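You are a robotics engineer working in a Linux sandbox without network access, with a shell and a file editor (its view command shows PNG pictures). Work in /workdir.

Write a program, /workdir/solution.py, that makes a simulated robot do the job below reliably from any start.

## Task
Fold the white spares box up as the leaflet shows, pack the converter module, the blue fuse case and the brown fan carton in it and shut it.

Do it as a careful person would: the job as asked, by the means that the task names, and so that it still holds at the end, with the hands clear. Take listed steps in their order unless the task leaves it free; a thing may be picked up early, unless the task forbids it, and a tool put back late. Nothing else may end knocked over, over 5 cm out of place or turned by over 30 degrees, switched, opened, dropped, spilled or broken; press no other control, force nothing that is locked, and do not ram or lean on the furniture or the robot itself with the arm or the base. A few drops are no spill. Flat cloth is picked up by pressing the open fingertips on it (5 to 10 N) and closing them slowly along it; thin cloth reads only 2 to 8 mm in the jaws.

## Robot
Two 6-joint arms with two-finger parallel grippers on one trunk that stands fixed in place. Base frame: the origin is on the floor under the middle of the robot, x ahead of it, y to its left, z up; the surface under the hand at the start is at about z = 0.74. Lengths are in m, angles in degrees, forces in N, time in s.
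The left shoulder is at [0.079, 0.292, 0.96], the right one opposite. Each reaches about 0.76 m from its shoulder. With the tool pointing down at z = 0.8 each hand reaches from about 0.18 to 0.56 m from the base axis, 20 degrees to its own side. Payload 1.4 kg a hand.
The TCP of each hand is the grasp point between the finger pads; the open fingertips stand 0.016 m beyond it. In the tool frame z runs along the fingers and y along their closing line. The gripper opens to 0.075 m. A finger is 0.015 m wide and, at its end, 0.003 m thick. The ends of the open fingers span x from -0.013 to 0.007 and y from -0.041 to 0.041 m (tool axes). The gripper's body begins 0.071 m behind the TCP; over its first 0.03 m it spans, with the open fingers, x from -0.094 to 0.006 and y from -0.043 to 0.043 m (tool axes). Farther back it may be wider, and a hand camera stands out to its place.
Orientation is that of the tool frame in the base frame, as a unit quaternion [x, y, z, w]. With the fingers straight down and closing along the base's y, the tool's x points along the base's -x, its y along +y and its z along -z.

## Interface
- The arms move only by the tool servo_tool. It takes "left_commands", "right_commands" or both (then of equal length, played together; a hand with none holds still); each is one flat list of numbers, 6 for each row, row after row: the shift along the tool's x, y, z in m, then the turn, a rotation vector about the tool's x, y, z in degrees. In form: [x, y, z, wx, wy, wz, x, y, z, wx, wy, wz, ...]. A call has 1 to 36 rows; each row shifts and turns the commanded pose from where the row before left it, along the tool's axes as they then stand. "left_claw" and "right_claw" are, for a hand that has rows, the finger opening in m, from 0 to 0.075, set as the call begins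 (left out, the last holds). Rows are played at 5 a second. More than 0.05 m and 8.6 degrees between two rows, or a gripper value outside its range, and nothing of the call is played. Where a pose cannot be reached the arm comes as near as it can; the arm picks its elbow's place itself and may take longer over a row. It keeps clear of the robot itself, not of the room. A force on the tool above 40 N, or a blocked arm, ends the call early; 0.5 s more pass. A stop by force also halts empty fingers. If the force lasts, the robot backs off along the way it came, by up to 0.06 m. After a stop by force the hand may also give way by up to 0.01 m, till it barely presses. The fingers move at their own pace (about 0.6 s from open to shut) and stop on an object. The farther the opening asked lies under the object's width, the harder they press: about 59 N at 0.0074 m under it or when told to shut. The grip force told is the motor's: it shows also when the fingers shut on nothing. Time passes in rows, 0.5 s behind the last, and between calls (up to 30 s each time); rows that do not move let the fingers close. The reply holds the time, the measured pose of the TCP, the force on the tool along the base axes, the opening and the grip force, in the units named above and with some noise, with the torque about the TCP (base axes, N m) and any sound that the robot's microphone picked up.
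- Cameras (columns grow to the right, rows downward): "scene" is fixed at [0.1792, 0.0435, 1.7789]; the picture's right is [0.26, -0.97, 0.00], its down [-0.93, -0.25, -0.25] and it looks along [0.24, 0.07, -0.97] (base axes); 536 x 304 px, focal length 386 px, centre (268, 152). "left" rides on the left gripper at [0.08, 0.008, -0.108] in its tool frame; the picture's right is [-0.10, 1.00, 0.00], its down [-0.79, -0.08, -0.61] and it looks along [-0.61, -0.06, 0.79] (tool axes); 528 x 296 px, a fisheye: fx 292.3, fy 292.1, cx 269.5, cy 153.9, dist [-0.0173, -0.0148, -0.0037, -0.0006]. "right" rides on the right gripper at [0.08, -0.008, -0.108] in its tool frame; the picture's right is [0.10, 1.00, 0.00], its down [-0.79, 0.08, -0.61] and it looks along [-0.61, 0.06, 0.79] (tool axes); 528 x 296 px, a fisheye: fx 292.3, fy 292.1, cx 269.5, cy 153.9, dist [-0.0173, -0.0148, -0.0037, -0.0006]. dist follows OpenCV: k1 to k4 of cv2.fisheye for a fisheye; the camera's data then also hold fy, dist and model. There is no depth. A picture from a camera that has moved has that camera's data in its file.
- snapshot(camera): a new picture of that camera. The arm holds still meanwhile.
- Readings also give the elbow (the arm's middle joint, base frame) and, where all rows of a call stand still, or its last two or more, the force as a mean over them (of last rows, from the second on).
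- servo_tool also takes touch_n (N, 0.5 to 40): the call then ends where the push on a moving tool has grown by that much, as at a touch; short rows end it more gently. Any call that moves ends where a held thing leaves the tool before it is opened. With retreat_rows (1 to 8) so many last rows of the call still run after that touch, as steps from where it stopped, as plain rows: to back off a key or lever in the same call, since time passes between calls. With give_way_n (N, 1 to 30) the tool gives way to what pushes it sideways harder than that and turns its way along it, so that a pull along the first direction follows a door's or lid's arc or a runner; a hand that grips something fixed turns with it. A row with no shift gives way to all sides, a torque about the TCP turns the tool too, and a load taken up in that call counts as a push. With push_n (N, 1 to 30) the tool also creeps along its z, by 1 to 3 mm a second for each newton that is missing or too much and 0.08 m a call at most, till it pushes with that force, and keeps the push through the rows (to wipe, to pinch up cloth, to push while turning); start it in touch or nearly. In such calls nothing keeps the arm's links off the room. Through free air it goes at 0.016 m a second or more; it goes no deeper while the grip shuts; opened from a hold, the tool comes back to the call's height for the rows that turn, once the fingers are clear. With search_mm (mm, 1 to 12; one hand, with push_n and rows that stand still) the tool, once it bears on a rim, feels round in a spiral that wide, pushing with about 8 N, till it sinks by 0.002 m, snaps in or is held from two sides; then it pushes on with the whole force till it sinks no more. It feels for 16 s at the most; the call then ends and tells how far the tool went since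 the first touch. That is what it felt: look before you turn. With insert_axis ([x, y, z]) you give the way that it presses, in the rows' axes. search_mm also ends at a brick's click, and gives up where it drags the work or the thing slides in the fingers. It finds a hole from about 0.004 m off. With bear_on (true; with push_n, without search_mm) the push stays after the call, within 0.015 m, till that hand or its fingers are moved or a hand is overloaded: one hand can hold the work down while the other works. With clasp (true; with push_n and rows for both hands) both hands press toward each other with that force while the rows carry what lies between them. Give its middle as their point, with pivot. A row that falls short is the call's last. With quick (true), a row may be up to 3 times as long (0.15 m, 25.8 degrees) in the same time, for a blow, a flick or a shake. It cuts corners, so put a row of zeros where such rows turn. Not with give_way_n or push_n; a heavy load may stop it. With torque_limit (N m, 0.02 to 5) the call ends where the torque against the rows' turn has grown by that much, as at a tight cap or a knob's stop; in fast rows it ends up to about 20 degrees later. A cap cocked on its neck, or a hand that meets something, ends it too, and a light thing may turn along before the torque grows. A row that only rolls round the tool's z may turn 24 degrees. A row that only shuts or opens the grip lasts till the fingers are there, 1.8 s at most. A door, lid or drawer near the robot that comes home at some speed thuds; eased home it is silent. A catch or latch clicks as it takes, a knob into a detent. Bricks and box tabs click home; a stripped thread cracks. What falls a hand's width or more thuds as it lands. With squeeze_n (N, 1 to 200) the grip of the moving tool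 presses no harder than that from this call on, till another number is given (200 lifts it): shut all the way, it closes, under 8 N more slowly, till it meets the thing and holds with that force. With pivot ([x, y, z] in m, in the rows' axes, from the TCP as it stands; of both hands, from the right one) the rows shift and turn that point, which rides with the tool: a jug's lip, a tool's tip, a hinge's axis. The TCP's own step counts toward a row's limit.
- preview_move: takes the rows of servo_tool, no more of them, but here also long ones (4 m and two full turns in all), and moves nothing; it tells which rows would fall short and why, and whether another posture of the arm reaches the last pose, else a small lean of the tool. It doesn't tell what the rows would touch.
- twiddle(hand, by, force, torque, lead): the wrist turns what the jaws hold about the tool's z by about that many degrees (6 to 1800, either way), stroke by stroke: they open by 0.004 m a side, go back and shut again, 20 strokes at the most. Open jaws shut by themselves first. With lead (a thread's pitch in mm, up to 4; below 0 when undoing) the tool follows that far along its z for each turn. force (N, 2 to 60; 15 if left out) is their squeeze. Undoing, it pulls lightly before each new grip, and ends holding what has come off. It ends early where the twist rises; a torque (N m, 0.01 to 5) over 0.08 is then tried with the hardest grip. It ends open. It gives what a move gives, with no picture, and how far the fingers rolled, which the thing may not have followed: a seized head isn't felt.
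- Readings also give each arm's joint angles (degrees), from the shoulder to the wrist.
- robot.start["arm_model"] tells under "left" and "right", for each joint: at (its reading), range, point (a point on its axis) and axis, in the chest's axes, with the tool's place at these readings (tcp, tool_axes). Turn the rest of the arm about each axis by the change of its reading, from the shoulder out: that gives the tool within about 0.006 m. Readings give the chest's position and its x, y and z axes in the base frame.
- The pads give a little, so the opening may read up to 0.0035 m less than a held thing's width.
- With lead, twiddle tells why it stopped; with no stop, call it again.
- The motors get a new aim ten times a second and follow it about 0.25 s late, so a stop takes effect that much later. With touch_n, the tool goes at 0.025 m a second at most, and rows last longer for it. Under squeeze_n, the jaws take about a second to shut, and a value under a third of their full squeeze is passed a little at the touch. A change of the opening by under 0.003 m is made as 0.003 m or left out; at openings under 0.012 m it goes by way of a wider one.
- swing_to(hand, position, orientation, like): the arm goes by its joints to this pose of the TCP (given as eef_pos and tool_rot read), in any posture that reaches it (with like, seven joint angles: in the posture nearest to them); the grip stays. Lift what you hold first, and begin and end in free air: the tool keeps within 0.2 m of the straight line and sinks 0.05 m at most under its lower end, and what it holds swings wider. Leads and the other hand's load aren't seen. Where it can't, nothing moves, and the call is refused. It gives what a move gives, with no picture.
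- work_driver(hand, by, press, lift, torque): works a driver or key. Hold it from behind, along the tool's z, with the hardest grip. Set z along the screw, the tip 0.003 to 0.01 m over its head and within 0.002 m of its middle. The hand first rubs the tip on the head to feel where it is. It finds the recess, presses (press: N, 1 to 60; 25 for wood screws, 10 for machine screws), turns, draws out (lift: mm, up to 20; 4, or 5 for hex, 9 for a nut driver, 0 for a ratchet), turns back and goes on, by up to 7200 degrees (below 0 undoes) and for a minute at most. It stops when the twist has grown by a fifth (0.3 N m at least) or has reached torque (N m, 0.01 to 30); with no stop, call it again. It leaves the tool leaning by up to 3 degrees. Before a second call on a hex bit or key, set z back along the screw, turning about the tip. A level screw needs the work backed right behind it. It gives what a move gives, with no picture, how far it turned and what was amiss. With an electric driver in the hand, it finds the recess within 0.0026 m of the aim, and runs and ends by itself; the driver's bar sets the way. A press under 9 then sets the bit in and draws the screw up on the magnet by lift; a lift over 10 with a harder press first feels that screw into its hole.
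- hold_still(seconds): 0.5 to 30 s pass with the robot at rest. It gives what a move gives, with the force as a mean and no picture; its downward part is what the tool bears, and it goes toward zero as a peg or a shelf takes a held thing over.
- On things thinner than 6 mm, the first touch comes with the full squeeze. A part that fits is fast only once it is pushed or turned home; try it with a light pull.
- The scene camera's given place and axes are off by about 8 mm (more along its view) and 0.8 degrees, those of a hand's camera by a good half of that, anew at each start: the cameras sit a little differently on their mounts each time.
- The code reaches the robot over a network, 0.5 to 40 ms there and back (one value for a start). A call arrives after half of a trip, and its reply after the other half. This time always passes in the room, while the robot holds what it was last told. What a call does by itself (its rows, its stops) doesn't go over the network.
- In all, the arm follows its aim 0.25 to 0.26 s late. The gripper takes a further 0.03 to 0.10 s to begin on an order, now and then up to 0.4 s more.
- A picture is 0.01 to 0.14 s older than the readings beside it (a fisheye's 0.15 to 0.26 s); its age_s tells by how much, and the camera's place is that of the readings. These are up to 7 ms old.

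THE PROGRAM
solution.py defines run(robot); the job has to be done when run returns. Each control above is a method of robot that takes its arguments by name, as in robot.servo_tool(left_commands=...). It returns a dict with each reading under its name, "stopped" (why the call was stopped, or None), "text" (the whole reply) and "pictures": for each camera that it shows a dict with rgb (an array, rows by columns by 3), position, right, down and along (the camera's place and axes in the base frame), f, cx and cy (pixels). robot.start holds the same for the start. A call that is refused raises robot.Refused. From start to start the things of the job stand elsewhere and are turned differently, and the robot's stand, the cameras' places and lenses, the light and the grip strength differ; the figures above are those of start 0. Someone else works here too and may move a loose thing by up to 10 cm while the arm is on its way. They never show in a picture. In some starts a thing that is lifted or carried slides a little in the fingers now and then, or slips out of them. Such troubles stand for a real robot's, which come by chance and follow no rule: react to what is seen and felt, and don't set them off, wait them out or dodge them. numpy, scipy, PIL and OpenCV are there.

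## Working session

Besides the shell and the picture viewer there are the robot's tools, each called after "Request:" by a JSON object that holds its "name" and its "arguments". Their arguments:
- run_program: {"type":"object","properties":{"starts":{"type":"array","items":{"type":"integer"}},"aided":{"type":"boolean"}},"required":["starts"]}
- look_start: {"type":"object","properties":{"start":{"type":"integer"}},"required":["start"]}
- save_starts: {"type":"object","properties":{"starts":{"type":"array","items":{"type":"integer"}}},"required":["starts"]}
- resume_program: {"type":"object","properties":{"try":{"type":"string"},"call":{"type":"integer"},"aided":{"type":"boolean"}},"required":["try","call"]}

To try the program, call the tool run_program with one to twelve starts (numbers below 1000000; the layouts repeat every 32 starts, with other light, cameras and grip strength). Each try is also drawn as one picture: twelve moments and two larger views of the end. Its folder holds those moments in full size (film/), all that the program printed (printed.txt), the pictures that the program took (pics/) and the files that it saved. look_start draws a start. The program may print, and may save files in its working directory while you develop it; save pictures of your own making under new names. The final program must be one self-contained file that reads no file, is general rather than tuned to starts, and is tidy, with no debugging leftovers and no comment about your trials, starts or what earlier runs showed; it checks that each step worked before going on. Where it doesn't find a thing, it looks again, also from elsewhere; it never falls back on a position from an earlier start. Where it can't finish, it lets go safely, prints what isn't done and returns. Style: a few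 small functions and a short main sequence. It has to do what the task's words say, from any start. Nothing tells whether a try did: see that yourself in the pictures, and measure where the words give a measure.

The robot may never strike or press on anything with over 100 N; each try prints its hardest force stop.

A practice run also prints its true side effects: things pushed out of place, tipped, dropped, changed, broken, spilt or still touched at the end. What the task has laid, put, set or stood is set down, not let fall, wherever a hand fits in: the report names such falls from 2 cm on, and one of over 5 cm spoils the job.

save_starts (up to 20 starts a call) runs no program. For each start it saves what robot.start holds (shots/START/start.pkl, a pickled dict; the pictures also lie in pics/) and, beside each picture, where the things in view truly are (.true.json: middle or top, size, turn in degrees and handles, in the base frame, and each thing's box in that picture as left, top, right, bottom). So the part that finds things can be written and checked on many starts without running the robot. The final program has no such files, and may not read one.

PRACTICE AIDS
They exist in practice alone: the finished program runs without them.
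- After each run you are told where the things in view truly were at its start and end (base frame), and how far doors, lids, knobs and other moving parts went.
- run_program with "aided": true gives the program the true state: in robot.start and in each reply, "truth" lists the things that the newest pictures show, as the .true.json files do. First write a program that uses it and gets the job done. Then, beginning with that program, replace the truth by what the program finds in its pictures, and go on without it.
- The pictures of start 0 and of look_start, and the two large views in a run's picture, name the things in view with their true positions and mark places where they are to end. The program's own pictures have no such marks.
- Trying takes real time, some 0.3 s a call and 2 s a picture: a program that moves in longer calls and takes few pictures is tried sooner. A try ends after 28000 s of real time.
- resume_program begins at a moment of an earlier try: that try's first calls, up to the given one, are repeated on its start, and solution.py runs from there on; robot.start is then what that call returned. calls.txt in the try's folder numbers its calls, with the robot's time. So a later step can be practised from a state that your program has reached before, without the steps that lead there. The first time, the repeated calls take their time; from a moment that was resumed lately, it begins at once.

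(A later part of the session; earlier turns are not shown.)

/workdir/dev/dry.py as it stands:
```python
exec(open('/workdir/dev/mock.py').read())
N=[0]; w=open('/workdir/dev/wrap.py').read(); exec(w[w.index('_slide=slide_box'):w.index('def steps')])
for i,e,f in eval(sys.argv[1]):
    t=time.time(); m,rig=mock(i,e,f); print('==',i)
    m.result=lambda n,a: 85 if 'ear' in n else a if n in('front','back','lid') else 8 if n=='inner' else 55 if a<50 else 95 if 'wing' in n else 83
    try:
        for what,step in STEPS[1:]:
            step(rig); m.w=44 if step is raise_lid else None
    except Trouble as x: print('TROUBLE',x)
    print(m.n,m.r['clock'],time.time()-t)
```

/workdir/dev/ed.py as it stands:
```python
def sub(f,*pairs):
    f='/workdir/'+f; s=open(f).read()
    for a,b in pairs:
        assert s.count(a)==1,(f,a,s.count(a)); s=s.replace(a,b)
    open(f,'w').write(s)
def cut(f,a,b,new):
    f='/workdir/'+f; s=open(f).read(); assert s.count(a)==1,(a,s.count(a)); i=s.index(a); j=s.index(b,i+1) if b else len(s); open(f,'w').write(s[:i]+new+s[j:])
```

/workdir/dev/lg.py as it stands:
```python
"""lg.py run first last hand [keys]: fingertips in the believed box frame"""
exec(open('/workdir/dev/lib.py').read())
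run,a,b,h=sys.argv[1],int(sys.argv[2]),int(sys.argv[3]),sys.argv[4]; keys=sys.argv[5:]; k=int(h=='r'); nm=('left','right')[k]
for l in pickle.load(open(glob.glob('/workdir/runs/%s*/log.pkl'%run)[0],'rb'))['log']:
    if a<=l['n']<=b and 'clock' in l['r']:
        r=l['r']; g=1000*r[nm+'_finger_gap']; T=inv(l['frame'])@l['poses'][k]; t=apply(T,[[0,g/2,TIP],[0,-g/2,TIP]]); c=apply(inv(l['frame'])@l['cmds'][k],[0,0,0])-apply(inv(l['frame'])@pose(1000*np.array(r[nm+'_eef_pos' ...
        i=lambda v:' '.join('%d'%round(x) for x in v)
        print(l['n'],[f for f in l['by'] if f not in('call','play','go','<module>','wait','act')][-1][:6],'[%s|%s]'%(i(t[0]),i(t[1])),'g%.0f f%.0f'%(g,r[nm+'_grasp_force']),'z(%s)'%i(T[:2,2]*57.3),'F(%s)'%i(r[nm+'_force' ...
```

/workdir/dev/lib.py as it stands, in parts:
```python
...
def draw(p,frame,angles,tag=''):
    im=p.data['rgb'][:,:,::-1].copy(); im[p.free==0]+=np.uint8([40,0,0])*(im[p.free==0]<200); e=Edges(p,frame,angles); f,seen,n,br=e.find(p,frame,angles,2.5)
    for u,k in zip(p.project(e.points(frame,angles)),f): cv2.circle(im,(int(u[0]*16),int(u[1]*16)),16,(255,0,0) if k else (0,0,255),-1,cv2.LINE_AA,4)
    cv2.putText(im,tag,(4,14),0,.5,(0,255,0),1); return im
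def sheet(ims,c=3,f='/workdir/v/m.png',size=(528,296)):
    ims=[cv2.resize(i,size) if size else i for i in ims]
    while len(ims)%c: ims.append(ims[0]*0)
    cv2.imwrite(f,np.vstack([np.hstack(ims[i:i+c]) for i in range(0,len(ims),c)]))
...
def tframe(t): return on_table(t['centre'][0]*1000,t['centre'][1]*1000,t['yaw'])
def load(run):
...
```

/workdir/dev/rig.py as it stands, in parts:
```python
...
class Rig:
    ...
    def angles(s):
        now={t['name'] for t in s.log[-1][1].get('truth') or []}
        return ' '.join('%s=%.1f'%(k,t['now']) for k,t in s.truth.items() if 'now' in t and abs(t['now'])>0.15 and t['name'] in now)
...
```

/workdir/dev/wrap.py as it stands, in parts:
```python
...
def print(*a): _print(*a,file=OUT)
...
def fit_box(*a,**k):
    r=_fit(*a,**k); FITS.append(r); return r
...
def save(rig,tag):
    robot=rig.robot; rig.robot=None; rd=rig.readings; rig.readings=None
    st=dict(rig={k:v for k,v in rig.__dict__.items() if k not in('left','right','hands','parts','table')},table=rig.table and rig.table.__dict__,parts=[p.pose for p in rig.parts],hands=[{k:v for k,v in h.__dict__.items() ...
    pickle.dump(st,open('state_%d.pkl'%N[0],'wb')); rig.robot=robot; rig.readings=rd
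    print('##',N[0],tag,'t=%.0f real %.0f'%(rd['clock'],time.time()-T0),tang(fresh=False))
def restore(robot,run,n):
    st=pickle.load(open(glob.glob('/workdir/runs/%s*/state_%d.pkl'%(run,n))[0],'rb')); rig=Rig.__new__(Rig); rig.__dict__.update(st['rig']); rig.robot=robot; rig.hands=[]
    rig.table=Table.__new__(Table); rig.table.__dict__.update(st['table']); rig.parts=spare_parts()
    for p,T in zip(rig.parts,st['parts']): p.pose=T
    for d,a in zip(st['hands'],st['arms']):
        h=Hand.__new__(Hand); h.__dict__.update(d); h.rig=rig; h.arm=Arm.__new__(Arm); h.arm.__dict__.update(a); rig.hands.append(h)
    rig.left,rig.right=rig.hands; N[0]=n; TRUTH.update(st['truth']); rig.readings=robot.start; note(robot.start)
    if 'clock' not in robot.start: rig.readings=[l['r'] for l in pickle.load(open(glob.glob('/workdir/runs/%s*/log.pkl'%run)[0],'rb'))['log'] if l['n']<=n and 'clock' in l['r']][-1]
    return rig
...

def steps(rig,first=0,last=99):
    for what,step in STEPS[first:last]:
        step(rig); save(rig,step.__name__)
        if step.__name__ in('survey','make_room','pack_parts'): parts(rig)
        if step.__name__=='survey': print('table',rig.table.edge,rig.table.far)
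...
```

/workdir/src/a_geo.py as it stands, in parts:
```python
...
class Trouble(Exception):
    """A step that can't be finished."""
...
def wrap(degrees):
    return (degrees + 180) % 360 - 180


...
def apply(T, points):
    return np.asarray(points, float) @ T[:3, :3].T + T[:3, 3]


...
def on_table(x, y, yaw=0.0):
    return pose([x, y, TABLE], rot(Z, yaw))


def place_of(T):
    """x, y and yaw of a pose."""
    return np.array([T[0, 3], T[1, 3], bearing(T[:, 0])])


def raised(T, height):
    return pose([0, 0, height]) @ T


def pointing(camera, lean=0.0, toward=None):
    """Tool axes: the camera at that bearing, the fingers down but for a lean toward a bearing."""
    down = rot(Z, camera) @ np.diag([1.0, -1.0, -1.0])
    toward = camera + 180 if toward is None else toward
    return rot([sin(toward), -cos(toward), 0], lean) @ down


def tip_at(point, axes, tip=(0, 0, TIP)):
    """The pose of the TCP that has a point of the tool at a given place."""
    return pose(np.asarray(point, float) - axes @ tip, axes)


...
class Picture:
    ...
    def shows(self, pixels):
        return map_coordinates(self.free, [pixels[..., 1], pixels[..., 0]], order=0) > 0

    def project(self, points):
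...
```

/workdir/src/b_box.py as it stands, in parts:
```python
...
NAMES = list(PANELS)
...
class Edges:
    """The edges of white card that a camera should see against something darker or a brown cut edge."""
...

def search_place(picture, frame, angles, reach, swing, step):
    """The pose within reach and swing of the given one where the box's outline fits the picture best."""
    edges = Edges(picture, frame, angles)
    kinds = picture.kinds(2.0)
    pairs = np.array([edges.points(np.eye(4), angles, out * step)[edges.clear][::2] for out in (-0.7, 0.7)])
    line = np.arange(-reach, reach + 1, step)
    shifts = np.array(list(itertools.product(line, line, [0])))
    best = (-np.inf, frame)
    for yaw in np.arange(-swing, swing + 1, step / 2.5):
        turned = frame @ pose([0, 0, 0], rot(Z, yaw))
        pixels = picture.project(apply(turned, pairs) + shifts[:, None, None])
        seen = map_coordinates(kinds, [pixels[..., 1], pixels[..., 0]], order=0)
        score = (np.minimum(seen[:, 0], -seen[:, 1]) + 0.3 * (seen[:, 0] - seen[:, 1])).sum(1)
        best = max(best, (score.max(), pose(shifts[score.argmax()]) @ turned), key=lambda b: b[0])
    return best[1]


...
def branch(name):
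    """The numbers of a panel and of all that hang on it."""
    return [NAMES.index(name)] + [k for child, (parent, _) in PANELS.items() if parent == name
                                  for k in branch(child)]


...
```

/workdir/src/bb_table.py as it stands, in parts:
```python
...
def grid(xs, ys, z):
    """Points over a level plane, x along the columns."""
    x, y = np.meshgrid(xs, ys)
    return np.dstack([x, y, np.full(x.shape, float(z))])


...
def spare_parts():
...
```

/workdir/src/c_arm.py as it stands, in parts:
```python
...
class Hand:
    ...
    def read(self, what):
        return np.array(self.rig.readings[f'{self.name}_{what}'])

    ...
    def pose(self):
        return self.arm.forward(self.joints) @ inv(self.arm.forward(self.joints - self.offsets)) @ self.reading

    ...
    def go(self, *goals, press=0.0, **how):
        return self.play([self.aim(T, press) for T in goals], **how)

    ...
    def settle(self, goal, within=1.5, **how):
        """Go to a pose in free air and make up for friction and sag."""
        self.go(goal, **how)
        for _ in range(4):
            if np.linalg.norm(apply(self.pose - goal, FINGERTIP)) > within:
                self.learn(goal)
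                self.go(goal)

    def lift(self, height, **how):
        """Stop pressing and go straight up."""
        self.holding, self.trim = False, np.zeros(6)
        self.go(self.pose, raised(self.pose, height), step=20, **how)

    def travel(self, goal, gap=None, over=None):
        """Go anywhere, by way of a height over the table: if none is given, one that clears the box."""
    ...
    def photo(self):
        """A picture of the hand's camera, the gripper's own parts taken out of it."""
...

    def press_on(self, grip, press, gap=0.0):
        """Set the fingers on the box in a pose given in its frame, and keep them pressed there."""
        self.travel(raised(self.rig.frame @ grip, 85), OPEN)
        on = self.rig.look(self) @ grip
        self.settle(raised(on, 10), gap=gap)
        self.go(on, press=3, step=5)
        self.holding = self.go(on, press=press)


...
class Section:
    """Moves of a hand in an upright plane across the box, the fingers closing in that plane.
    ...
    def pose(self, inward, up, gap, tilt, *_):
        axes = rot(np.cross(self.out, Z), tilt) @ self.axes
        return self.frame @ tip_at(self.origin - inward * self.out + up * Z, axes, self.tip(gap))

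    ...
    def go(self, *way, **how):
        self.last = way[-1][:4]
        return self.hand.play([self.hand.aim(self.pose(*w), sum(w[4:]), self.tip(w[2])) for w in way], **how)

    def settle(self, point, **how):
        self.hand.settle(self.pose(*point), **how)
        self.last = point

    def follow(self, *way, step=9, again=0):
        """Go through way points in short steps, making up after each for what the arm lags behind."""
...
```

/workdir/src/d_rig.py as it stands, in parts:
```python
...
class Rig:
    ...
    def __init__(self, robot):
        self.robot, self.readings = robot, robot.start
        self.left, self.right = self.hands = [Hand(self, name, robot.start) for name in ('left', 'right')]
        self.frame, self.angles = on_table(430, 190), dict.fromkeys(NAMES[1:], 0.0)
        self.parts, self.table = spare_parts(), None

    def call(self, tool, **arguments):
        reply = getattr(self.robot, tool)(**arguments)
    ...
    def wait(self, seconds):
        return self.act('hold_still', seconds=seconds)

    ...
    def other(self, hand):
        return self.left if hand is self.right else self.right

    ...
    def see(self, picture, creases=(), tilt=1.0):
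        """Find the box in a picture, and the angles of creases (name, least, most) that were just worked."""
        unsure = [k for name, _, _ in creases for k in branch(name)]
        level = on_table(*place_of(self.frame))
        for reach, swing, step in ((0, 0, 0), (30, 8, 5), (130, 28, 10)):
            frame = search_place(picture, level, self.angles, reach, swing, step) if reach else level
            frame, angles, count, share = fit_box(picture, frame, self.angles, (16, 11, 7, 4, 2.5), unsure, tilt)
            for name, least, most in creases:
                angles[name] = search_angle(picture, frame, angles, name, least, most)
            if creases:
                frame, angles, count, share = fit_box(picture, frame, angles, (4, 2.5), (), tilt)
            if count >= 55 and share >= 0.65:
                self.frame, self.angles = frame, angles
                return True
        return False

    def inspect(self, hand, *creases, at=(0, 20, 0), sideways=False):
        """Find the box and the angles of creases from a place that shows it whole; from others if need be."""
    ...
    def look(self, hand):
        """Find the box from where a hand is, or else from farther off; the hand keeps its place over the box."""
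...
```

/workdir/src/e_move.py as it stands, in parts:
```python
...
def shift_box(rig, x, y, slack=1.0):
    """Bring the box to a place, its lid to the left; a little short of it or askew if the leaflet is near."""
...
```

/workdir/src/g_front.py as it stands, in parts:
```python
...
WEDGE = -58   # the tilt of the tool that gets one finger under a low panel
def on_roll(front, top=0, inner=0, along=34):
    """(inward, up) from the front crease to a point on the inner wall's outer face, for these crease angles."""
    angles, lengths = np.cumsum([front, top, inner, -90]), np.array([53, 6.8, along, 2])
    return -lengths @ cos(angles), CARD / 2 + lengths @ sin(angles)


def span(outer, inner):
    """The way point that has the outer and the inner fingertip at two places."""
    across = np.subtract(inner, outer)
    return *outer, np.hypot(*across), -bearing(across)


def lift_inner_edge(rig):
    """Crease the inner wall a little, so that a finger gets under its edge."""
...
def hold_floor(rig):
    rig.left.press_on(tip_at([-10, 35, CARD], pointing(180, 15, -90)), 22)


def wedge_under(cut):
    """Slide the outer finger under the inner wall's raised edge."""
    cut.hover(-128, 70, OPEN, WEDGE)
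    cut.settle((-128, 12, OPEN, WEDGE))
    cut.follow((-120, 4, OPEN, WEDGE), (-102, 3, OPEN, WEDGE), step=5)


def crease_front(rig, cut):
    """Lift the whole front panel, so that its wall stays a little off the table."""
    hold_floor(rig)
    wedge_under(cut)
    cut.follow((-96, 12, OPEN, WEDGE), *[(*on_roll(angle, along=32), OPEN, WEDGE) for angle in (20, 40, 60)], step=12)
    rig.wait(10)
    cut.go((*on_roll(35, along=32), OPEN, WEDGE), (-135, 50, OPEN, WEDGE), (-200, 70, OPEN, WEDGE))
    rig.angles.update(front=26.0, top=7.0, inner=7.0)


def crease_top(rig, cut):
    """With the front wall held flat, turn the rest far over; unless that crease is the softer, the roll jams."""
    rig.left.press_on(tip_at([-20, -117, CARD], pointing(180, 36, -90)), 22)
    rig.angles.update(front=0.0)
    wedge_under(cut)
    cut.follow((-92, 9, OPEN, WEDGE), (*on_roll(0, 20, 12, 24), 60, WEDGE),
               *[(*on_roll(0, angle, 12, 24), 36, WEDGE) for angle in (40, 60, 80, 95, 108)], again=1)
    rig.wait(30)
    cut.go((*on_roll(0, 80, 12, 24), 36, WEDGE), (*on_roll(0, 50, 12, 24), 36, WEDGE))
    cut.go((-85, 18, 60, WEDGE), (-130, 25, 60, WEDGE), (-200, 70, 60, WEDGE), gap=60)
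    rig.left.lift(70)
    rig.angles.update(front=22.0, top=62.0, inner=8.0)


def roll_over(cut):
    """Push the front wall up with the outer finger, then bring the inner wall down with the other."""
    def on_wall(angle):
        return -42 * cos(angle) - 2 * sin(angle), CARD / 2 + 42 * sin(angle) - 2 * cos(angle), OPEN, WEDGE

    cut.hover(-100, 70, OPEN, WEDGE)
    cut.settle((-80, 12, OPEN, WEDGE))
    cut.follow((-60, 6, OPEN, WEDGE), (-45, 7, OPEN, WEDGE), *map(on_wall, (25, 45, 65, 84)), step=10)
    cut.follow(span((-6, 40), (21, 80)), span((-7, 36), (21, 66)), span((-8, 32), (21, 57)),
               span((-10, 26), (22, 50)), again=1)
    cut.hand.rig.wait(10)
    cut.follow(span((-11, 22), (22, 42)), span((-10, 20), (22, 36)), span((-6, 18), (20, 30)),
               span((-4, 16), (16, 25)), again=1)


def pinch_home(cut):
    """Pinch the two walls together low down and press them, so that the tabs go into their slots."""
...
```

View /workdir/runs/084_start18/film.png

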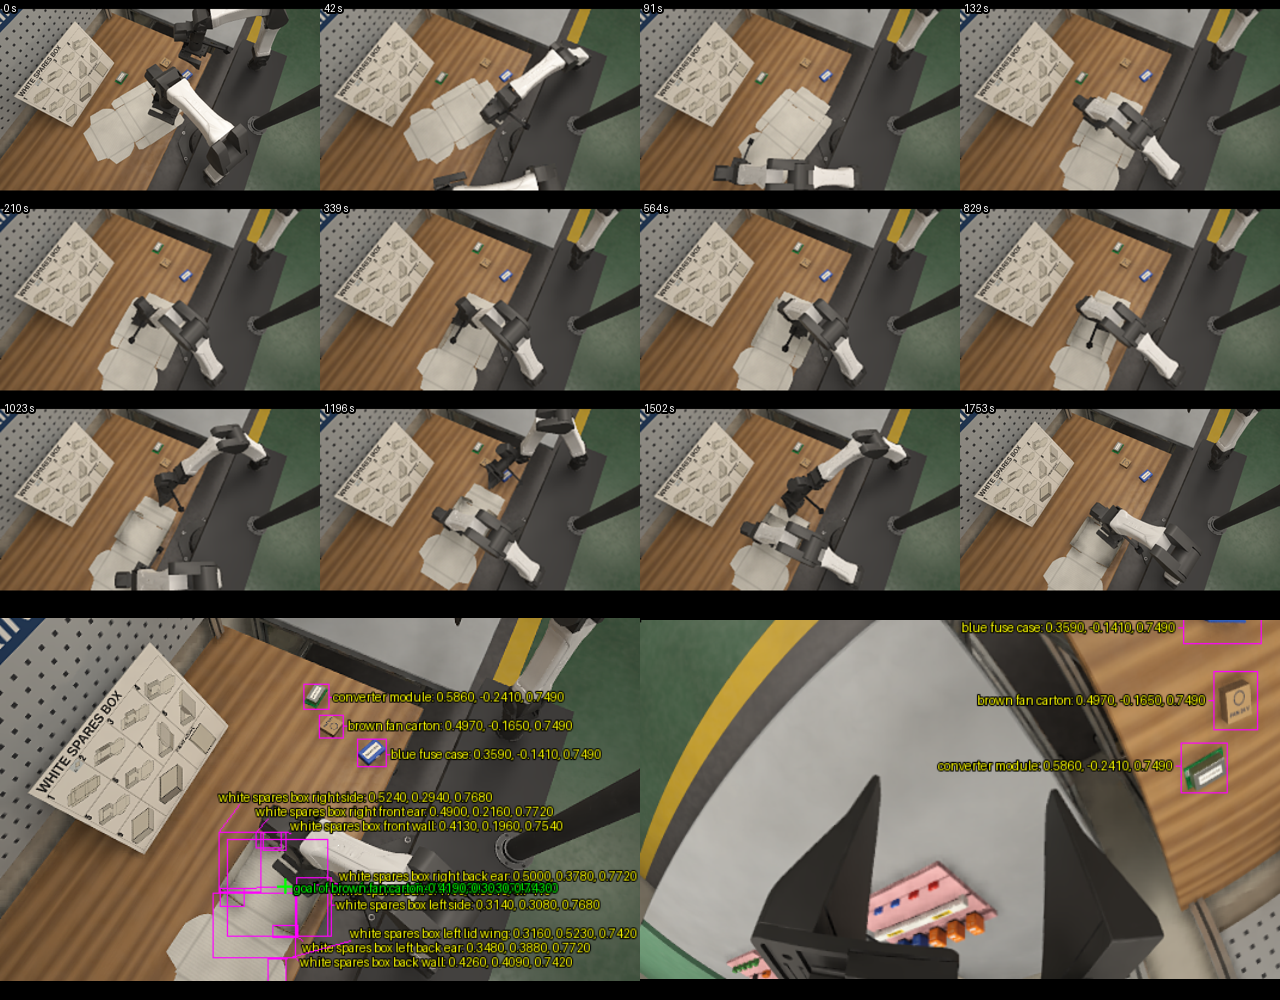

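```bash
cd /workdir; cat dev/lib.py | head -40; cat > dev/lh.py <<'E'
"""lh.py run first last [step]: true box shift, and both fingertips' shifts"""
exec(open('/workdir/dev/lib.py').read())
run,a,b=sys.argv[1],int(sys.argv[2]),int(sys.argv[3]); last=None
for l in pickle.load(open(glob.glob('/workdir/runs/%s*/log.pkl'%run)[0],'rb'))['log']:
    if a<=l['n']<=b and 'clock' in l['r'] and l['box']:
        p=place_of(tframe(l['box'])); t=apply(l['poses'][int(sys.argv[4]=='r')],FINGERTIP)
        if last is None or np.abs(p-last).max()>1.5:
            print(l['n'],[f for f in l['by'] if f not in('call','play','go','<module>','wait','act')][-1][:8],np.round(p,1),np.round(t).astype(int),np.round(l['r']['left_force']).astype(int),np.round(l['r']['right_force']).astype(int)); last=p
E
python3 dev/lh.py 084 495 625 l
```

```text
import glob,pickle,time,json,sys,os
SRC=os.environ.get('SRC','/workdir/src')
exec(compile(''.join(open(f).read() for f in sorted(glob.glob(SRC+'/[a-z]*_*.py'))),'ALL','exec'))
np.set_printoptions(precision=1,suppress=True,linewidth=220)
KEY=dict(zip('fw wt iw bw lid fl sR efR ebR wR sL efL ebL wL'.split(),NAMES[1:])); ABB={v:k for k,v in KEY.items()}
SHORT={'white spares box left side':'sL','white spares box right side':'sR','white spares box left front ear':'efL','white spares box right front ear':'efR',
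'white spares box left back ear':'ebL','white spares box right back ear':'ebR','white spares box front wall':'fw','white spares box wall top':'wt','white spares box inner wall':'iw',
'white spares box back wall':'bw','white spares box lid':'lid','white spares box left lid wing':'wL','white spares box right lid wing':'wR','white spares box lid flap':'fl','white spares box':'box'}
def draw(p,frame,angles,tag=''):
    im=p.data['rgb'][:,:,::-1].copy(); im[p.free==0]+=np.uint8([40,0,0])*(im[p.free==0]<200); e=Edges(p,frame,angles); f,seen,n,br=e.find(p,frame,angles,2.5)
    for u,k in zip(p.project(e.points(frame,angles)),f): cv2.circle(im,(int(u[0]*16),int(u[1]*16)),16,(255,0,0) if k else (0,0,255),-1,cv2.LINE_AA,4)
    cv2.putText(im,tag,(4,14),0,.5,(0,255,0),1); return im
def sheet(ims,c=3,f='/workdir/v/m.png',size=(528,296)):
    ims=[cv2.resize(i,size) if size else i for i in ims]
    while len(ims)%c: ims.append(ims[0]*0)
    cv2.imwrite(f,np.vstack([np.hstack(ims[i:i+c]) for i in range(0,len(ims),c)]))
def shot_truth(i):
    T={}
    for f in glob.glob('/workdir/shots/%d/pics/*.true.json'%i):
        d=json.load(open(f)); d=d if isinstance(d,list) else d.get('things',d)
        for t in d: T[SHORT.get(t['name'],t['name'])]=t
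    return T
def tframe(t): return on_table(t['centre'][0]*1000,t['centre'][1]*1000,t['yaw'])
def load(run):
    L=pickle.load(open(glob.glob('/workdir/runs/%s*/log.pkl'%run)[0],'rb'))
    for p in L['pics']:
        p['data']['rgb']=cv2.imdecode(p['data']['rgb'],1); p['pic']=Picture(p['data'],p['camera'],p.get('white'))
        if p['pose'] is not None:
            gap=1000*[l for l in L['log'] if l['n']<=p['n'] and 'clock' in l['r']][-1]['r'][p['cam']+'_finger_gap'] if 'gap' not in p else p['gap']
            for side in(1,-1): p['pic'].cover(apply(p['pose'],(FINGER+[0,gap/2,0])*[1,side,1]))
            p['pic'].cover(apply(p['pose'],PALM))
    return L
496 travel [412. 177.  -4.] [391  38 836] [0 0 0] [ 0  0 -1]
541 travel [411. 190.  -4.] [374  67 830] [ 0 -1  1] [0 1 0]
548 press_on [411. 192.  -4.] [375  77 742] [1 0 6] [0 0 0]
572 follow [411. 196.  -4.] [373  81 737] [ 0  1 23] [ 2 -8 -6]
611 follow [410. 198.  -4.] [390 242 738] [ 0  1 21] [-2 -6  2]
625 follow [412. 206.  -3.] [388 240 743] [0 0 0] [ 0 -1  1]
```

```bash
cd /workdir; cat > /tmp/t.py <<'E'
exec(open('/workdir/dev/lib.py').read())
L=load('084'); ims=[]
for p in L['pics']:
    if p['n'] in (521,551,590,592,594,660,681,746,754):
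        T=p['truth']; ang=dict(p['angles'])
        for n in ('front','top','inner'):
            if ABB[n] in T: ang[n]=T[ABB[n]]['now']
        lv=on_table(*place_of(p['frame']))
        f,a,c,s=fit_box(p['pic'],lv,ang,(16,11,7,4,2.5))
        f2,a2,c2,s2=fit_box(p['pic'],lv,p['angles'],(16,11,7,4,2.5),branch('front'))
        print(p['n'],p['cam'],c,round(s,2),place_of(f),c2,round(s2,2),place_of(f2),place_of(tframe(T['box'])) if 'box' in T else '')
        ims.append(draw(p['pic'],f,a,str(p['n'])))
sheet(ims)
print([(p['n'],p['cam'][0]) for p in L['pics']])
E
python3 /tmp/t.py
```

```text
521 right 110 0.9 [398.7 181.5  -3.3] 64 0.88 [399.2 181.6  -2.8] [412. 176.  -4.]
551 right 69 0.91 [398.1 197.9  -4. ] 31 0.79 [391.5 192.1  -2.1] [411. 192.  -4.]
590 right 107 0.86 [398.3 204.6  -3.7] 28 0.88 [396.7 203.5  -3.2] [410. 197.  -4.]
592 right 192 0.91 [397.  203.9  -3.3] 111 0.9 [397.7 204.3  -3.1] [410. 197.  -4.]
594 right 105 0.85 [400.4 202.5  -4.3] 28 0.88 [398.3 203.2  -3.8] [410. 197.  -4.]
660 left 4 0.04 [405.7 203.5  -4.3] 5 0.28 [405.4 203.5  -4.1] [425. 239.  -3.]
681 right 22 0.51 [409.  243.9  -2.5] 34 0.55 [409.2 249.2  -2. ] [425. 239.  -3.]
746 left 77 0.73 [416.4 260.1  -1.7] 9 0.47 [407.7 238.5  -1.2] [428. 255.  -2.]
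754 left 15 0.08 [399.6 223.3  -2.6] 15 0.12 [399.6 223.3  -2.6] [417. 294.  -4.]
[(485, 'l'), (495, 'l'), (497, 'l'), (510, 'l'), (512, 'l'), (521, 'r'), (542, 'l'), (551, 'r'), (583, 'l'), (590, 'r'), (592, 'r'), (594, 'r'), (660, 'l'), (662, 'l'), (664, 'l'), (672, 'l'), (673, 'l'), (675, 'l'), (681, 'r'), (683, 'r'), (685, 'r'), (746, 'l'), (754, 'l'), (756, 'l'), (757, 'l'), (759, 'l'), (761, 'l'), (763, 'l'), (769, 'r'), (771, 'r'), (773, 'r'), (833, 'l'), (835, 'l'), (837, 'l'), (845, 'l'), (846, 'l')]
```

View /workdir/v/m.png

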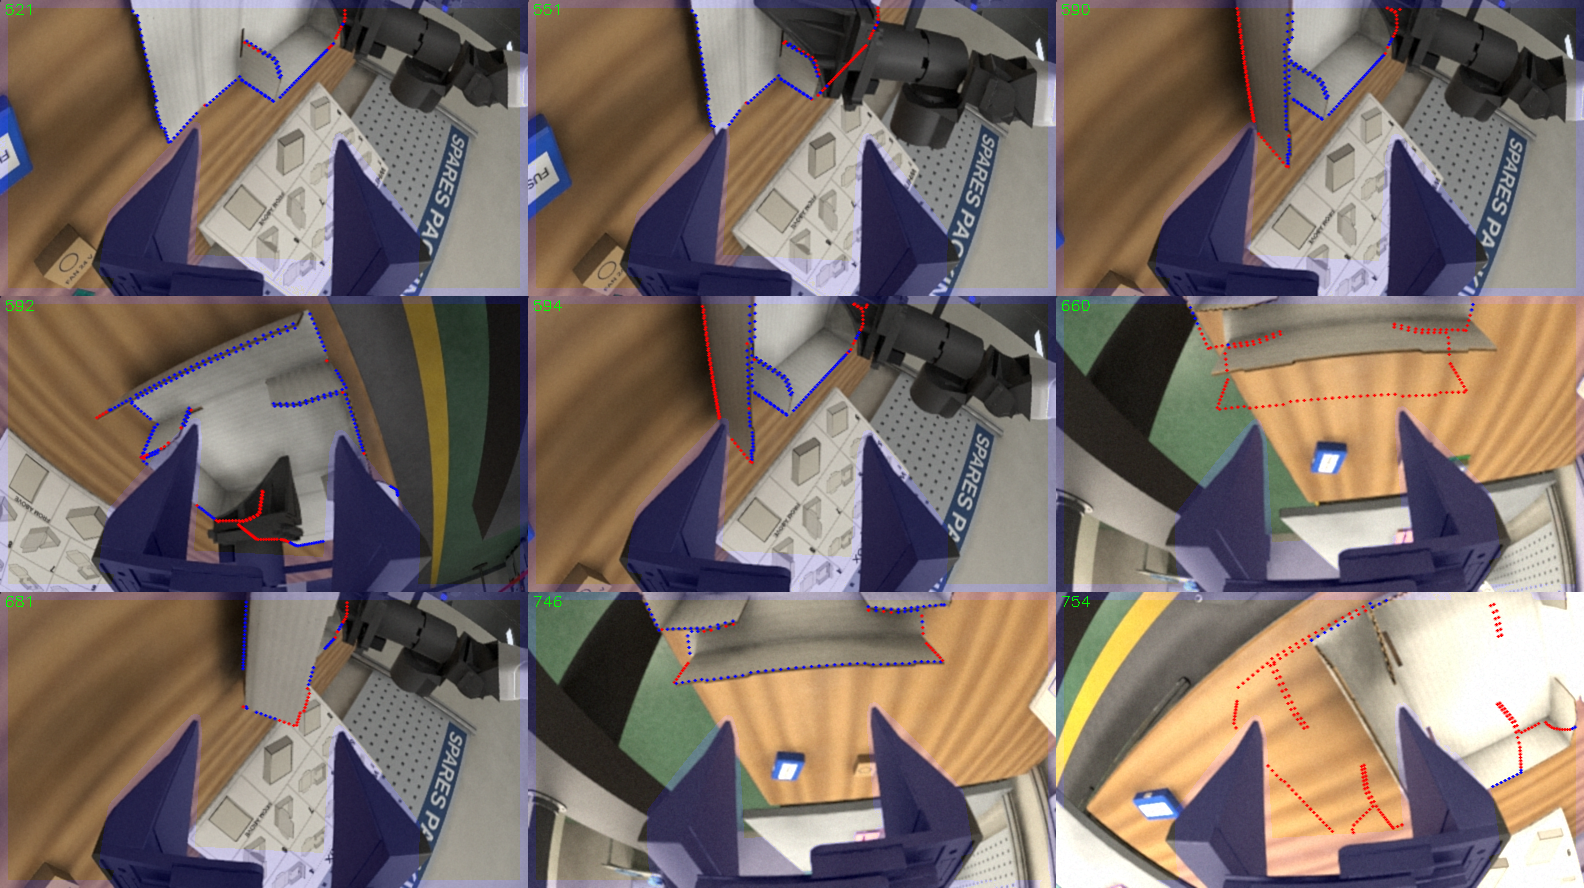

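```bash
cd /workdir
python3 - <<'E'
exec(open('dev/ed.py').read())
sub('src/b_box.py',('''def search_place(picture, frame, angles, reach, swing, step):''','''def search_place(picture, frame, angles, reach, swing, step, leave_out=()):'''),
 ('''    edges = Edges(picture, frame, angles)
    kinds''','''    edges = Edges(picture, frame, angles, leave_out)
    kinds'''))
sub('src/d_rig.py',('''        self.parts, self.table = spare_parts(), None
''','''        self.parts, self.table = spare_parts(), None
        self.loose = []   # panels whose angles are too uncertain to find the box by
'''),
('''        unsure = [k for name, _, _ in creases for k in branch(name)]''','''        unsure = self.loose + [k for name, _, _ in creases for k in branch(name)]'''),
('''reach, swing, step) if reach else level''','''reach, swing, step, unsure) if reach else level'''),
('''(4, 2.5), (), tilt)''','''(4, 2.5), self.loose, tilt)'''))
sub('src/c_arm.py',('''        self.holding, self.trim = False, np.zeros(6)
        last = self.posture''','''        if self.holding:
            self.lift(30)
        self.trim = np.zeros(6)
        last = self.posture'''),
('''    def press_on(self, grip, press, gap=0.0):
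        """Set the fingers on the box in a pose given in its frame, and keep them pressed there."""
        self.travel(raised(self.rig.frame @ grip, 85), OPEN)
        on = self.rig.look(self) @ grip
        self.settle''','''    def press_on(self, grip, press, gap=0.0, lookout=None):
        """Set the fingers on the box in a pose given in its frame, and keep them pressed there."""
        self.travel(self.rig.frame @ (raised(grip, 85) if lookout is None else lookout), OPEN)
        on = self.rig.look(self) @ grip
        self.go(raised(on, 60))
        self.settle'''))
cut('src/g_front.py','def crease_front','def wedge_under' if 0 else None,'''def crease_front(rig, cut):
    """Lift the whole front panel, so that its wall stays a little off the table."""
    hold_floor(rig)
    wedge_under(cut)
    cut.follow((-96, 12, OPEN, WEDGE), *[(*on_roll(angle, along=32), OPEN, WEDGE) for angle in (20, 45, 70)], step=12)
    rig.wait(10)
    cut.go((*on_roll(40, along=32), OPEN, WEDGE), (-135, 55, OPEN, WEDGE), (-200, 70, OPEN, WEDGE))
    rig.angles.update(front=32.0, top=9.0, inner=5.0)


def crease_top(rig, cut):
    """With the front wall held flat, turn the rest far over; unless that crease is the softer, the roll jams."""
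    rig.left.press_on(tip_at([-20, -117, CARD], pointing(180, 36, -90)), 22)
    rig.angles.update(front=0.0)
    wedge_under(cut)
    cut.follow((-92, 9, OPEN, WEDGE), (*on_roll(0, 20, 12, 24), 60, WEDGE),
               *[(*on_roll(0, angle, 12, 24), 36, WEDGE) for angle in (40, 60, 80, 95, 108)], again=1)
    rig.wait(30)
    cut.go((*on_roll(0, 80, 12, 24), 36, WEDGE), (*on_roll(0, 50, 12, 24), 36, WEDGE))
    cut.go((-85, 18, 60, WEDGE), (-130, 25, 60, WEDGE), (-200, 70, 60, WEDGE), gap=60)
    rig.left.lift(70)
    rig.angles.update(front=12.0, top=60.0, inner=5.0)


def roll_over(rig, cut):
    """Push the front wall up with the outer finger, then bring the inner wall down with the other."""
    def on_wall(angle):
        return -42 * cos(angle) - 2 * sin(angle), CARD / 2 + 42 * sin(angle) - 2 * cos(angle), OPEN, WEDGE

    rig.right.travel(rig.frame @ tip_at([-10, -130, 165], pointing(180, 15, 110)), OPEN)
    cut.frame = rig.look(rig.right)
    rig.right.travel(cut.pose(-150, 60, OPEN, WEDGE))
    cut.settle((-85, 12, OPEN, WEDGE))
    cut.follow((-62, 5, OPEN, WEDGE), (-45, 7, OPEN, WEDGE), *map(on_wall, (25, 45, 62, 74)), step=10)
    cut.follow(span((-12, 40), (26, 86)), span((-11, 42), (32, 70)), span((-11, 42), (36, 56)),
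               span((-11, 36), (35, 44)), span((-11, 29), (30, 34)), span((-10, 22), (22, 25)),
               span((-7, 15), (15, 16)), again=1)


def pinch_home(cut):
    """Pinch the two walls together low down and press them, so that the tabs go into their slots."""
    for gap in (18, 14):
        cut.go((3.4 - gap / 2, 14, gap, 0), gap=gap, still=2)
    cut.go((-1.5, 14, 10, 0), gap=0, squeeze=28, still=5)
    pinched = cut.hand.pose
    for press in (8, 15):
        cut.hand.go(pinched, press=press, still=3)
    cut.hand.rig.wait(20)
    cut.hand.go(pinched, gap=36, still=3)
    cut.hand.lift(90)


def press_roll(rig):
    """Press the top of the rolled wall with both open fingers."""
    rig.left.press_on(tip_at([0, -75, 57], pointing(90, 22)), 20, OPEN, tip_at([0, -50, 140], pointing(90, -12)))
    rig.wait(15)
    rig.left.lift(70, still=2)


def front_stands(rig):
    """Whether the front wall has stayed up: no card shows over the table just outside it."""
    rig.inspect(rig.left, at=(0, -90, 0))
    picture = rig.left.photo()
    pixels = picture.project(apply(rig.frame, grid(np.arange(-80, 81, 4), [-95, -100, -105], 20)))
    kinds = map_coordinates(picture.kinds(1.0), [pixels[..., 1], pixels[..., 0]], order=0)
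    return kinds[picture.shows(pixels)].sum() < 0


def fold_front(rig):
    shift_box(rig, max(400, rig.table.edge + 80), 176)
    lift_inner_edge(rig)
    cut = Section(rig.right, (-10, -81.5), -90, 180, 20, 'outer')
    crease_front(rig, cut)
    crease_top(rig, cut)
    for _ in range(3):
        rig.loose = branch('front')
        hold_floor(rig)
        roll_over(rig, cut)
        pinch_home(cut)
        rig.left.lift(90)
        rig.angles.update(front=50.0, top=60.0, inner=55.0)
        if front_stands(rig):
            rig.loose = []
            rig.angles.update({name: 89.0 for name in NAMES if name.startswith(('front', 'top', 'inner', 'side', 'back '))})
            press_roll(rig)
            if front_stands(rig):
                return
    raise Trouble("the front wall's tabs don't catch")
''')
sub('dev/wrap.py',('''def restore(robot,run,n):
''','''def resumed(robot,*cands):
    for run,n in cands:
        r=[l['r'] for l in pickle.load(open(glob.glob('/workdir/runs/%s*/log.pkl'%run)[0],'rb'))['log'] if l['n']<=n and 'clock' in l['r']][-1]
        if len(cands)==1 or np.allclose(r['left_eef_pos'],robot.start.get('left_eef_pos',9),atol=.002): return restore(robot,run,n)
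    raise Exception('no state')
def restore(robot,run,n):
'''),("rig.__dict__.update(st['rig']);","rig.loose=[]; rig.__dict__.update(st['rig']);"))
E
python3 - <<'E'
import pickle,glob
for run,n in (('083_start18',476),('083_start0',498),('083_start28',587),('083_start7',443),('083_start6',490)):
    L=pickle.load(open(glob.glob('/workdir/runs/%s*/log.pkl'%run)[0],'rb'))['log']
    print(run,[(l['n'],l['tool']) for l in L if n-1<=l['n']<=n],[l['r']['left_eef_pos'] for l in L if l['n']<=n and 'clock' in l['r']][-1])
E
python3 dev/dry.py '(18,265,750),(7,350,750)' 2>&1 | grep -v "slide\|turn"
```

```text
083_start18 [(475, 'servo_tool'), (476, 'snapshot')] [0.3171, 0.2947, 0.8707]
083_start0 [(497, 'hold_still'), (498, 'snapshot')] [0.31, 0.3201, 0.8928]
083_start28 [(586, 'servo_tool'), (587, 'snapshot')] [0.3075, 0.2974, 0.8703]
083_start7 [(442, 'servo_tool'), (443, 'snapshot')] [0.2998, 0.2998, 0.8736]
083_start6 [(489, 'servo_tool'), (490, 'snapshot')] [0.3252, 0.2976, 0.885]
== 18
510 1264.4000000000024 5.503307104110718
== 7
530 1300.000000000003 5.882139682769775
```

```bash
cd /workdir; python3 - <<'E'
exec(open('dev/ed.py').read())
cut('dev/wrap.py','def resumed','def restore','''def resumed(robot,*cands):
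    for run,n in cands:
        L=pickle.load(open(glob.glob('/workdir/runs/%s*/log.pkl'%run)[0],'rb')); l=[l for l in L['log'] if l['n']==n][0]
        if 'clock' in l['r']: same=np.allclose(l['r']['left_eef_pos']+l['r']['right_eef_pos'],robot.start.get('left_eef_pos',[9]*3)+robot.start.get('right_eef_pos',[9]*3),atol=.0015)
        else:
            p=[p for p in L['pics'] if p['n']==n][0]; q=robot.start.get('pictures',{}).get(p['cam']); same=q is not None and np.allclose(p['data']['position'],q['position'],atol=.0015)
        if len(cands)==1 or same: print('resumed',run,n); return restore(robot,run,n)
    raise Exception('no state')
''')
sub('dev/wrap.py',('''def steps(rig''','''def hook(name):
    f=globals()[name]
    def g(*a,**k):
        r=f(*a,**k); rig=a[0] if isinstance(a[0],Rig) else a[0].hand.rig; save(rig,name+('' if r is None else '=%s'%r)); return r
    globals()[name]=g
for name in('crease_top','roll_over','pinch_home','press_roll','front_stands'): hook(name)
def steps(rig'''))
sub('dev/dry.py',("w.index('def steps')","w.index('def hook')"))
E
cat > solution.py <<'E'
exec(open('/workdir/dev/wrap.py').read())
def main(robot):
    CHEAT[0]=1; rig=resumed(robot,('083_start18',476),('083_start0',498),('083_start28',587)); steps(rig,4,5)
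E
```

```text
(no output)
```

Request:
{"name": "resume_program", "arguments": {"try": "083_start18", "call": 476, "aided": true}}

```text
start 18: the program ran to its end; ended at 1555 s after 288 calls; force stops 1, the hardest at 40 N; side effects: none; picture: runs/085_start18/film.png
truly, at the start (base frame, m): white spares box middle [0.455, 0.14, 0.741], turned -30.0 degrees; converter module middle [0.678, 0.03, 0.749], turned -93.0 degrees; white spares box inside top [0.456, 0.141, 0.743], turned -30.0 degrees; blue fuse case middle [0.359, -0.141, 0.749], turned -110.0 degrees; brown fan carton middle [0.497, -0.165, 0.749], turned 82.0 degrees; white spares box inner wall middle [0.371, -0.005, 0.741], turned to -0.0 degrees (shut 90.0, open 0.0); white spares box left front ear middle [0.291, 0.111, 0.741], turned to -0.0 degrees (shut 90.0, open 0.0); white spares box left side middle [0.344, 0.204, 0.741], turned to 0.0 degrees (shut 90.0, open 0.0); white spares box wall top middle [0.386, 0.02, 0.741], turned to -0.0 degrees (shut 90.0, open 0.0); white spares box front wall middle [0.401, 0.046, 0.741], turned to -0.0 degrees (shut 90.0, open 0.0); white spares box left back ear middle [0.398, 0.297, 0.741], turned to 0.0 degrees (shut 90.0, open 0.0); white spares box right front ear middle [0.512, -0.017, 0.741], turned to -0.0 degrees (shut 90.0, open 0.0); white spares box back wall middle [0.509, 0.234, 0.741], turned to -0.0 degrees (shut 90.0, open 0.0); white spares box left lid wing middle [0.461, 0.384, 0.741], turned to 0.0 degrees (shut 90.0, open 0.0); white spares box right side middle [0.566, 0.076, 0.741], turned to 0.0 degrees (shut 90.0, open 0.0); white spares box lid middle [0.561, 0.323, 0.741], turned to 0.0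 degrees (shut 90.0, open 0.0)
truly, at the end (base frame, m): white spares box middle [0.412, 0.195, 0.741], turned -5.0 degrees; converter module middle [0.586, -0.241, 0.749], turned -92.0 degrees; white spares box inside top [0.412, 0.197, 0.743], turned -5.0 degrees; blue fuse case middle [0.344, -0.183, 0.749], turned -103.0 degrees; brown fan carton middle [0.497, -0.165, 0.749], turned 82.0 degrees; white spares box left front ear middle [0.326, 0.121, 0.774], turned to 83.7 degrees (shut 90.0, open 0.0); white spares box left side middle [0.305, 0.204, 0.768], turned to 77.7 degrees (shut 90.0, open 0.0); white spares box inner wall middle [0.401, 0.074, 0.814], turned to 2.7 degrees (shut 90.0, open 0.0); white spares box wall top middle [0.401, 0.079, 0.785], turned to 27.6 degrees (shut 90.0, open 0.0); white spares box left back ear middle [0.341, 0.283, 0.774], turned to 83.2 degrees (shut 90.0, open 0.0); white spares box front wall middle [0.403, 0.096, 0.762], turned to 49.8 degrees (shut 90.0, open 0.0); white spares box right front ear middle [0.482, 0.107, 0.773], turned to 84.2 degrees (shut 90.0, open 0.0); white spares box back wall middle [0.421, 0.303, 0.742], turned to 0.1 degrees (shut 90.0, open 0.0); white spares box right side middle [0.518, 0.185, 0.768], turned to 78.7 degrees (shut 90.0, open 0.0); white spares box right back ear middle [0.497, 0.269, 0.773], turned to 83.7 degrees (shut 90.0, open 0.0); white spares box left lid wing middle [0.314, 0.419, 0.742], turned to 0.0 degrees (shut 90.0, open 0.0)
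truly, parts that move: white spares box inner wall turns from 90 (shut) to 0 (open) degrees: -0 at the start, -2 to 16.8 on the way, 2.7 at the end; white spares box left front ear turns from 90 (shut) to 0 (open) degrees: -0 at the start, -0 to 93.4 on the way, 83.7 at the end; white spares box left side turns from 90 (shut) to 0 (open) degrees: 0 at the start, 0 to 82 on the way, 77.7 at the end; white spares box wall top turns from 90 (shut) to 0 (open) degrees: -0 at the start, -0.1 to 68.9 on the way, 27.6 at the end; white spares box front wall turns from 90 (shut) to 0 (open) degrees: -0 at the start, -0.2 to 90.9 on the way, 49.8 at the end; white spares box left back ear turns from 90 (shut) to 0 (open) degrees: 0 at the start, 0 to 84 on the way, 83.2 at the end; white spares box right front ear turns from 90 (shut) to 0 (open) degrees: -0 at the start, -0 to 94 on the way, 84.2 at the end; white spares box back wall turns from 90 (shut) to 0 (open) degrees: -0 at the start, -0.8 to 0.7 on the way, 0.1 at the end
```

```bash
cd /workdir; cut -c1-200 runs/085*/out.txt
```

```text
resumed 083_start18 476
476 slide [404. 269.  -1.] [400 176]
485 slide [401. 204.  -2.] [400 176]
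509 l see [(106, 0.84)] [402 181  -2] e[-10   2   1   2] iw 8/2
## 583 crease_top t=1291 real 108 wt 18 fw 9 efR 84 efL 83 ebL 83 sL 82 sR 83 ebR 84
## 626 roll_over t=1333 real 139 wt 18 fw 84 efR 88 efL 88 ebL 83 sL 80 sR 81 ebR 84
## 634 pinch_home t=1364 real 167 iw 3 wt 29 fw 49 efR 84 efL 84 ebL 83 sL 80 sR 81 ebR 84
## 639 front_stands=False t=1374 real 172 iw 3 wt 29 fw 49 efR 84 efL 84 ebL 83 sL 80 sR 81 ebR 84
664 STOP stopped in row 1 (right hand): the held thing left the tool ['follow:777', 'go:764', 'play:627']
## 683 roll_over t=1418 real 202 iw 2 wt 31 fw 70 efR 85 efL 84 ebL 83 sL 79 sR 80 ebR 84
685 STOP stopped in row 2 (right hand): the held thing left the tool ['pinch_home:1363', 'go:764', 'play:627']
## 692 pinch_home t=1450 real 230 iw 3 wt 28 fw 51 efR 84 efL 84 ebL 83 sL 78 sR 79 ebR 84
## 701 front_stands=False t=1463 real 237 iw 3 wt 28 fw 51 efR 84 efL 84 ebL 83 sL 78 sR 79 ebR 84
726 STOP stopped in row 1 (right hand): the held thing left the tool ['follow:777', 'go:764', 'play:627']
## 745 roll_over t=1508 real 268 iw 2 wt 29 fw 70 efR 84 efL 84 ebL 83 sL 78 sR 79 ebR 84
747 STOP stopped in row 2 (right hand): the held thing left the tool ['pinch_home:1363', 'go:764', 'play:627']
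753 STOP stopped in row 2 (right hand): the force on the tool passed its limit at 40 N (the readings are from after the stop) ['pinch_home:1369', 'go:632', 'play:627']
## 755 pinch_home t=1541 real 291 iw 3 wt 28 fw 50 efR 84 efL 84 ebL 83 sL 78 sR 79 ebR 84
## 764 front_stands=False t=1554 real 299 iw 3 wt 28 fw 50 efR 84 efL 84 ebL 83 sL 78 sR 79 ebR 84
TROUBLE the front wall's tabs don't catch
```

```bash
cd /workdir; python3 dev/lg.py 085 546 583 r fw wt iw | cut -c1-120|awk 'NR%2==0'; python3 dev/lh.py 085 500 630 l;  python3 dev/lg.py 085 590 634 r fw wt iw efR sR| cut -c1-120|awk 'NR%2==0'
```

```text
547 settle [-1 -236 143|0 -275 79] g75 f0 z(20 46) F(0 0 0) lag1 fw15 wt9 iw4 
549 press_ [-1 -236 143|0 -275 79] g75 f0 z(20 46) F(1 0 -1) lag1 fw0 wt9 iw4 
552 settle [-3 -171 81|-2 -210 17] g75 f0 z(20 46) F(0 -1 2) lag4 fw0 wt9 iw4 
554 settle [-5 -172 75|-5 -212 12] g75 f0 z(19 46) F(-1 -1 0) lag1 fw0 wt9 iw4 
556 follow [-5 -169 73|-5 -209 10] g75 f0 z(19 46) F(0 0 1) lag3 fw0 wt9 iw4 
558 follow [-3 -158 70|-2 -198 7] g75 f0 z(20 46) F(0 0 0) lag3 fw0 wt9 iw4 
560 follow [-4 -150 68|-3 -190 5] g75 f0 z(20 46) F(0 0 1) lag3 fw0 wt9 iw4 
562 follow [-4 -141 68|-5 -180 4] g75 f0 z(20 46) F(0 -2 2) lag2 fw0 wt9 iw4 
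564 follow [-5 -137 69|-6 -178 6] g75 f0 z(19 45) F(-1 -1 0) lag9 fw0 wt9 iw4 
566 follow [-4 -136 64|-5 -168 13] g60 f1 z(20 45) F(0 -2 0) lag15 fw0 wt16 iw9 
568 follow [-4 -138 58|-5 -164 18] g48 f1 z(20 45) F(-1 -2 -2) lag20 fw0 wt20 iw12 
570 follow [-4 -142 49|-4 -162 19] g36 f1 z(20 45) F(1 -4 -2) lag30 fw0 wt20 iw13 
572 follow [-3 -137 50|-4 -158 20] g37 f3 z(20 44) F(-2 -7 -5) lag51 fw0 wt23 iw14 
574 follow [-4 -119 61|-4 -139 31] g37 f3 z(20 45) F(0 -6 -2) lag58 fw0 wt69 iw14 
576 follow [-7 -95 103|-4 -110 70] g36 f1 z(18 50) F(-2 -4 6) lag16 fw0 wt43 iw3 
578 follow [-6 -93 99|-4 -109 65] g37 f4 z(18 49) F(-8 -10 14) lag67 fw0 wt43 iw3 
580 crease [-6 -91 96|-3 -107 63] g37 f5 z(18 50) F(-7 -10 17) lag91 fw0 wt43 iw3 
582 crease [-16 -273 54|-27 -313 12] g59 f0 z(17 37) F(1 0 -1) lag2 fw0 wt18 iw0 
500 ratchet [412. 179.  -4.] [389  18 746] [ 0 -1  5] [ 1 -1  0]
502 ratchet [411. 177.  -4.] [386  17 741] [ 0 -1 20] [ 1 -1  0]
548 press_on [410. 180.  -5.] [373  66 742] [1 0 6] [1 1 0]
579 follow [410. 182.  -5.] [372  68 737] [ 1  3 18] [-10 -13  19]
591 travel [-10 -95 176|-11 -167 157] g75 f0 z(-5 15) F(-3 -2 -2) lag2 fw9 wt18 iw0 efR84 sR83 
594 settle [-5 -130 79|-5 -170 16] g75 f0 z(20 46) F(-1 0 1) lag3 fw9 wt18 iw0 efR84 sR83 
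596 follow [-4 -121 75|-4 -160 11] g75 f0 z(20 46) F(-2 -2 2) lag2 fw9 wt18 iw0 efR84 sR83 
598 follow [-3 -105 71|-3 -144 7] g75 f0 z(20 46) F(-1 -1 1) lag3 fw9 wt18 iw0 efR84 sR83 
600 follow [-3 -90 71|-4 -129 7] g75 f0 z(20 46) F(-1 -1 1) lag2 fw11 wt20 iw0 efR84 sR83 
602 follow [-5 -85 77|-5 -125 14] g75 f0 z(19 45) F(0 0 -1) lag9 fw18 wt20 iw0 efR84 sR83 
604 follow [-4 -78 88|-5 -119 26] g75 f1 z(20 45) F(0 -2 0) lag19 fw32 wt20 iw0 efR84 sR83 
606 follow [-3 -65 96|-4 -106 33] g75 f2 z(20 44) F(-2 -6 -2) lag40 fw50 wt20 iw0 efR84 sR83 
608 follow [-5 -57 87|-4 -95 41] g59 f2 z(20 41) F(-1 -5 -2) lag42 fw71 wt20 iw0 efR86 sR82 
610 follow [-4 -54 82|-4 -94 42] g57 f2 z(19 38) F(1 -1 -4) lag42 fw72 wt20 iw0 efR86 sR82 
612 follow [-6 -49 77|-5 -92 49] g52 f2 z(19 30) F(0 -3 -2) lag38 fw76 wt20 iw0 efR87 sR82 
614 follow [-5 -45 74|-5 -90 49] g52 f2 z(19 26) F(-1 -3 -1) lag30 fw79 wt20 iw0 efR88 sR82 
616 follow [-5 -43 63|-5 -89 48] g49 f1 z(20 17) F(-2 -4 0) lag23 fw80 wt20 iw0 efR88 sR82 
618 follow [-1 -45 54|-1 -92 42] g48 f1 z(20 13) F(-3 -4 1) lag18 fw75 wt20 iw0 efR87 sR82 
620 follow [0 -46 48|0 -91 40] g46 f1 z(20 9) F(0 -3 1) lag15 fw76 wt20 iw0 efR87 sR82 
622 follow [-1 -50 42|-1 -91 36] g42 f1 z(20 7) F(-3 -8 4) lag16 fw76 wt22 iw0 efR87 sR82 
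624 follow [-1 -57 39|-1 -89 36] g32 f2 z(20 6) F(-2 -8 9) lag31 fw79 wt21 iw0 efR87 sR81 
626 follow [-2 -62 37|-2 -84 35] g22 f2 z(20 4) F(-1 -4 18) lag59 fw84 wt18 iw-0 efR88 sR81 
628 pinch_ [-2 -66 35|-2 -81 35] g15 f7 z(20 1) F(-1 -4 19) lag66 fw89 wt16 iw-1 efR90 sR81 
630 pinch_ [-2 -77 36|-2 -80 36] g3 f25 z(20 0) F(0 -3 22) lag83 fw91 wt4 iw-1 efR93 sR81 
632 pinch_ [-4 -78 33|-4 -80 33] g3 f25 z(20 0) F(0 -5 27) lag113 fw90 wt4 iw-1 efR91 sR81 
634 lift [-1 -93 99|0 -128 104] g36 f0 z(20 -6) F(-4 -6 -2) lag5 fw49 wt29 iw3 efR84 sR81 
```

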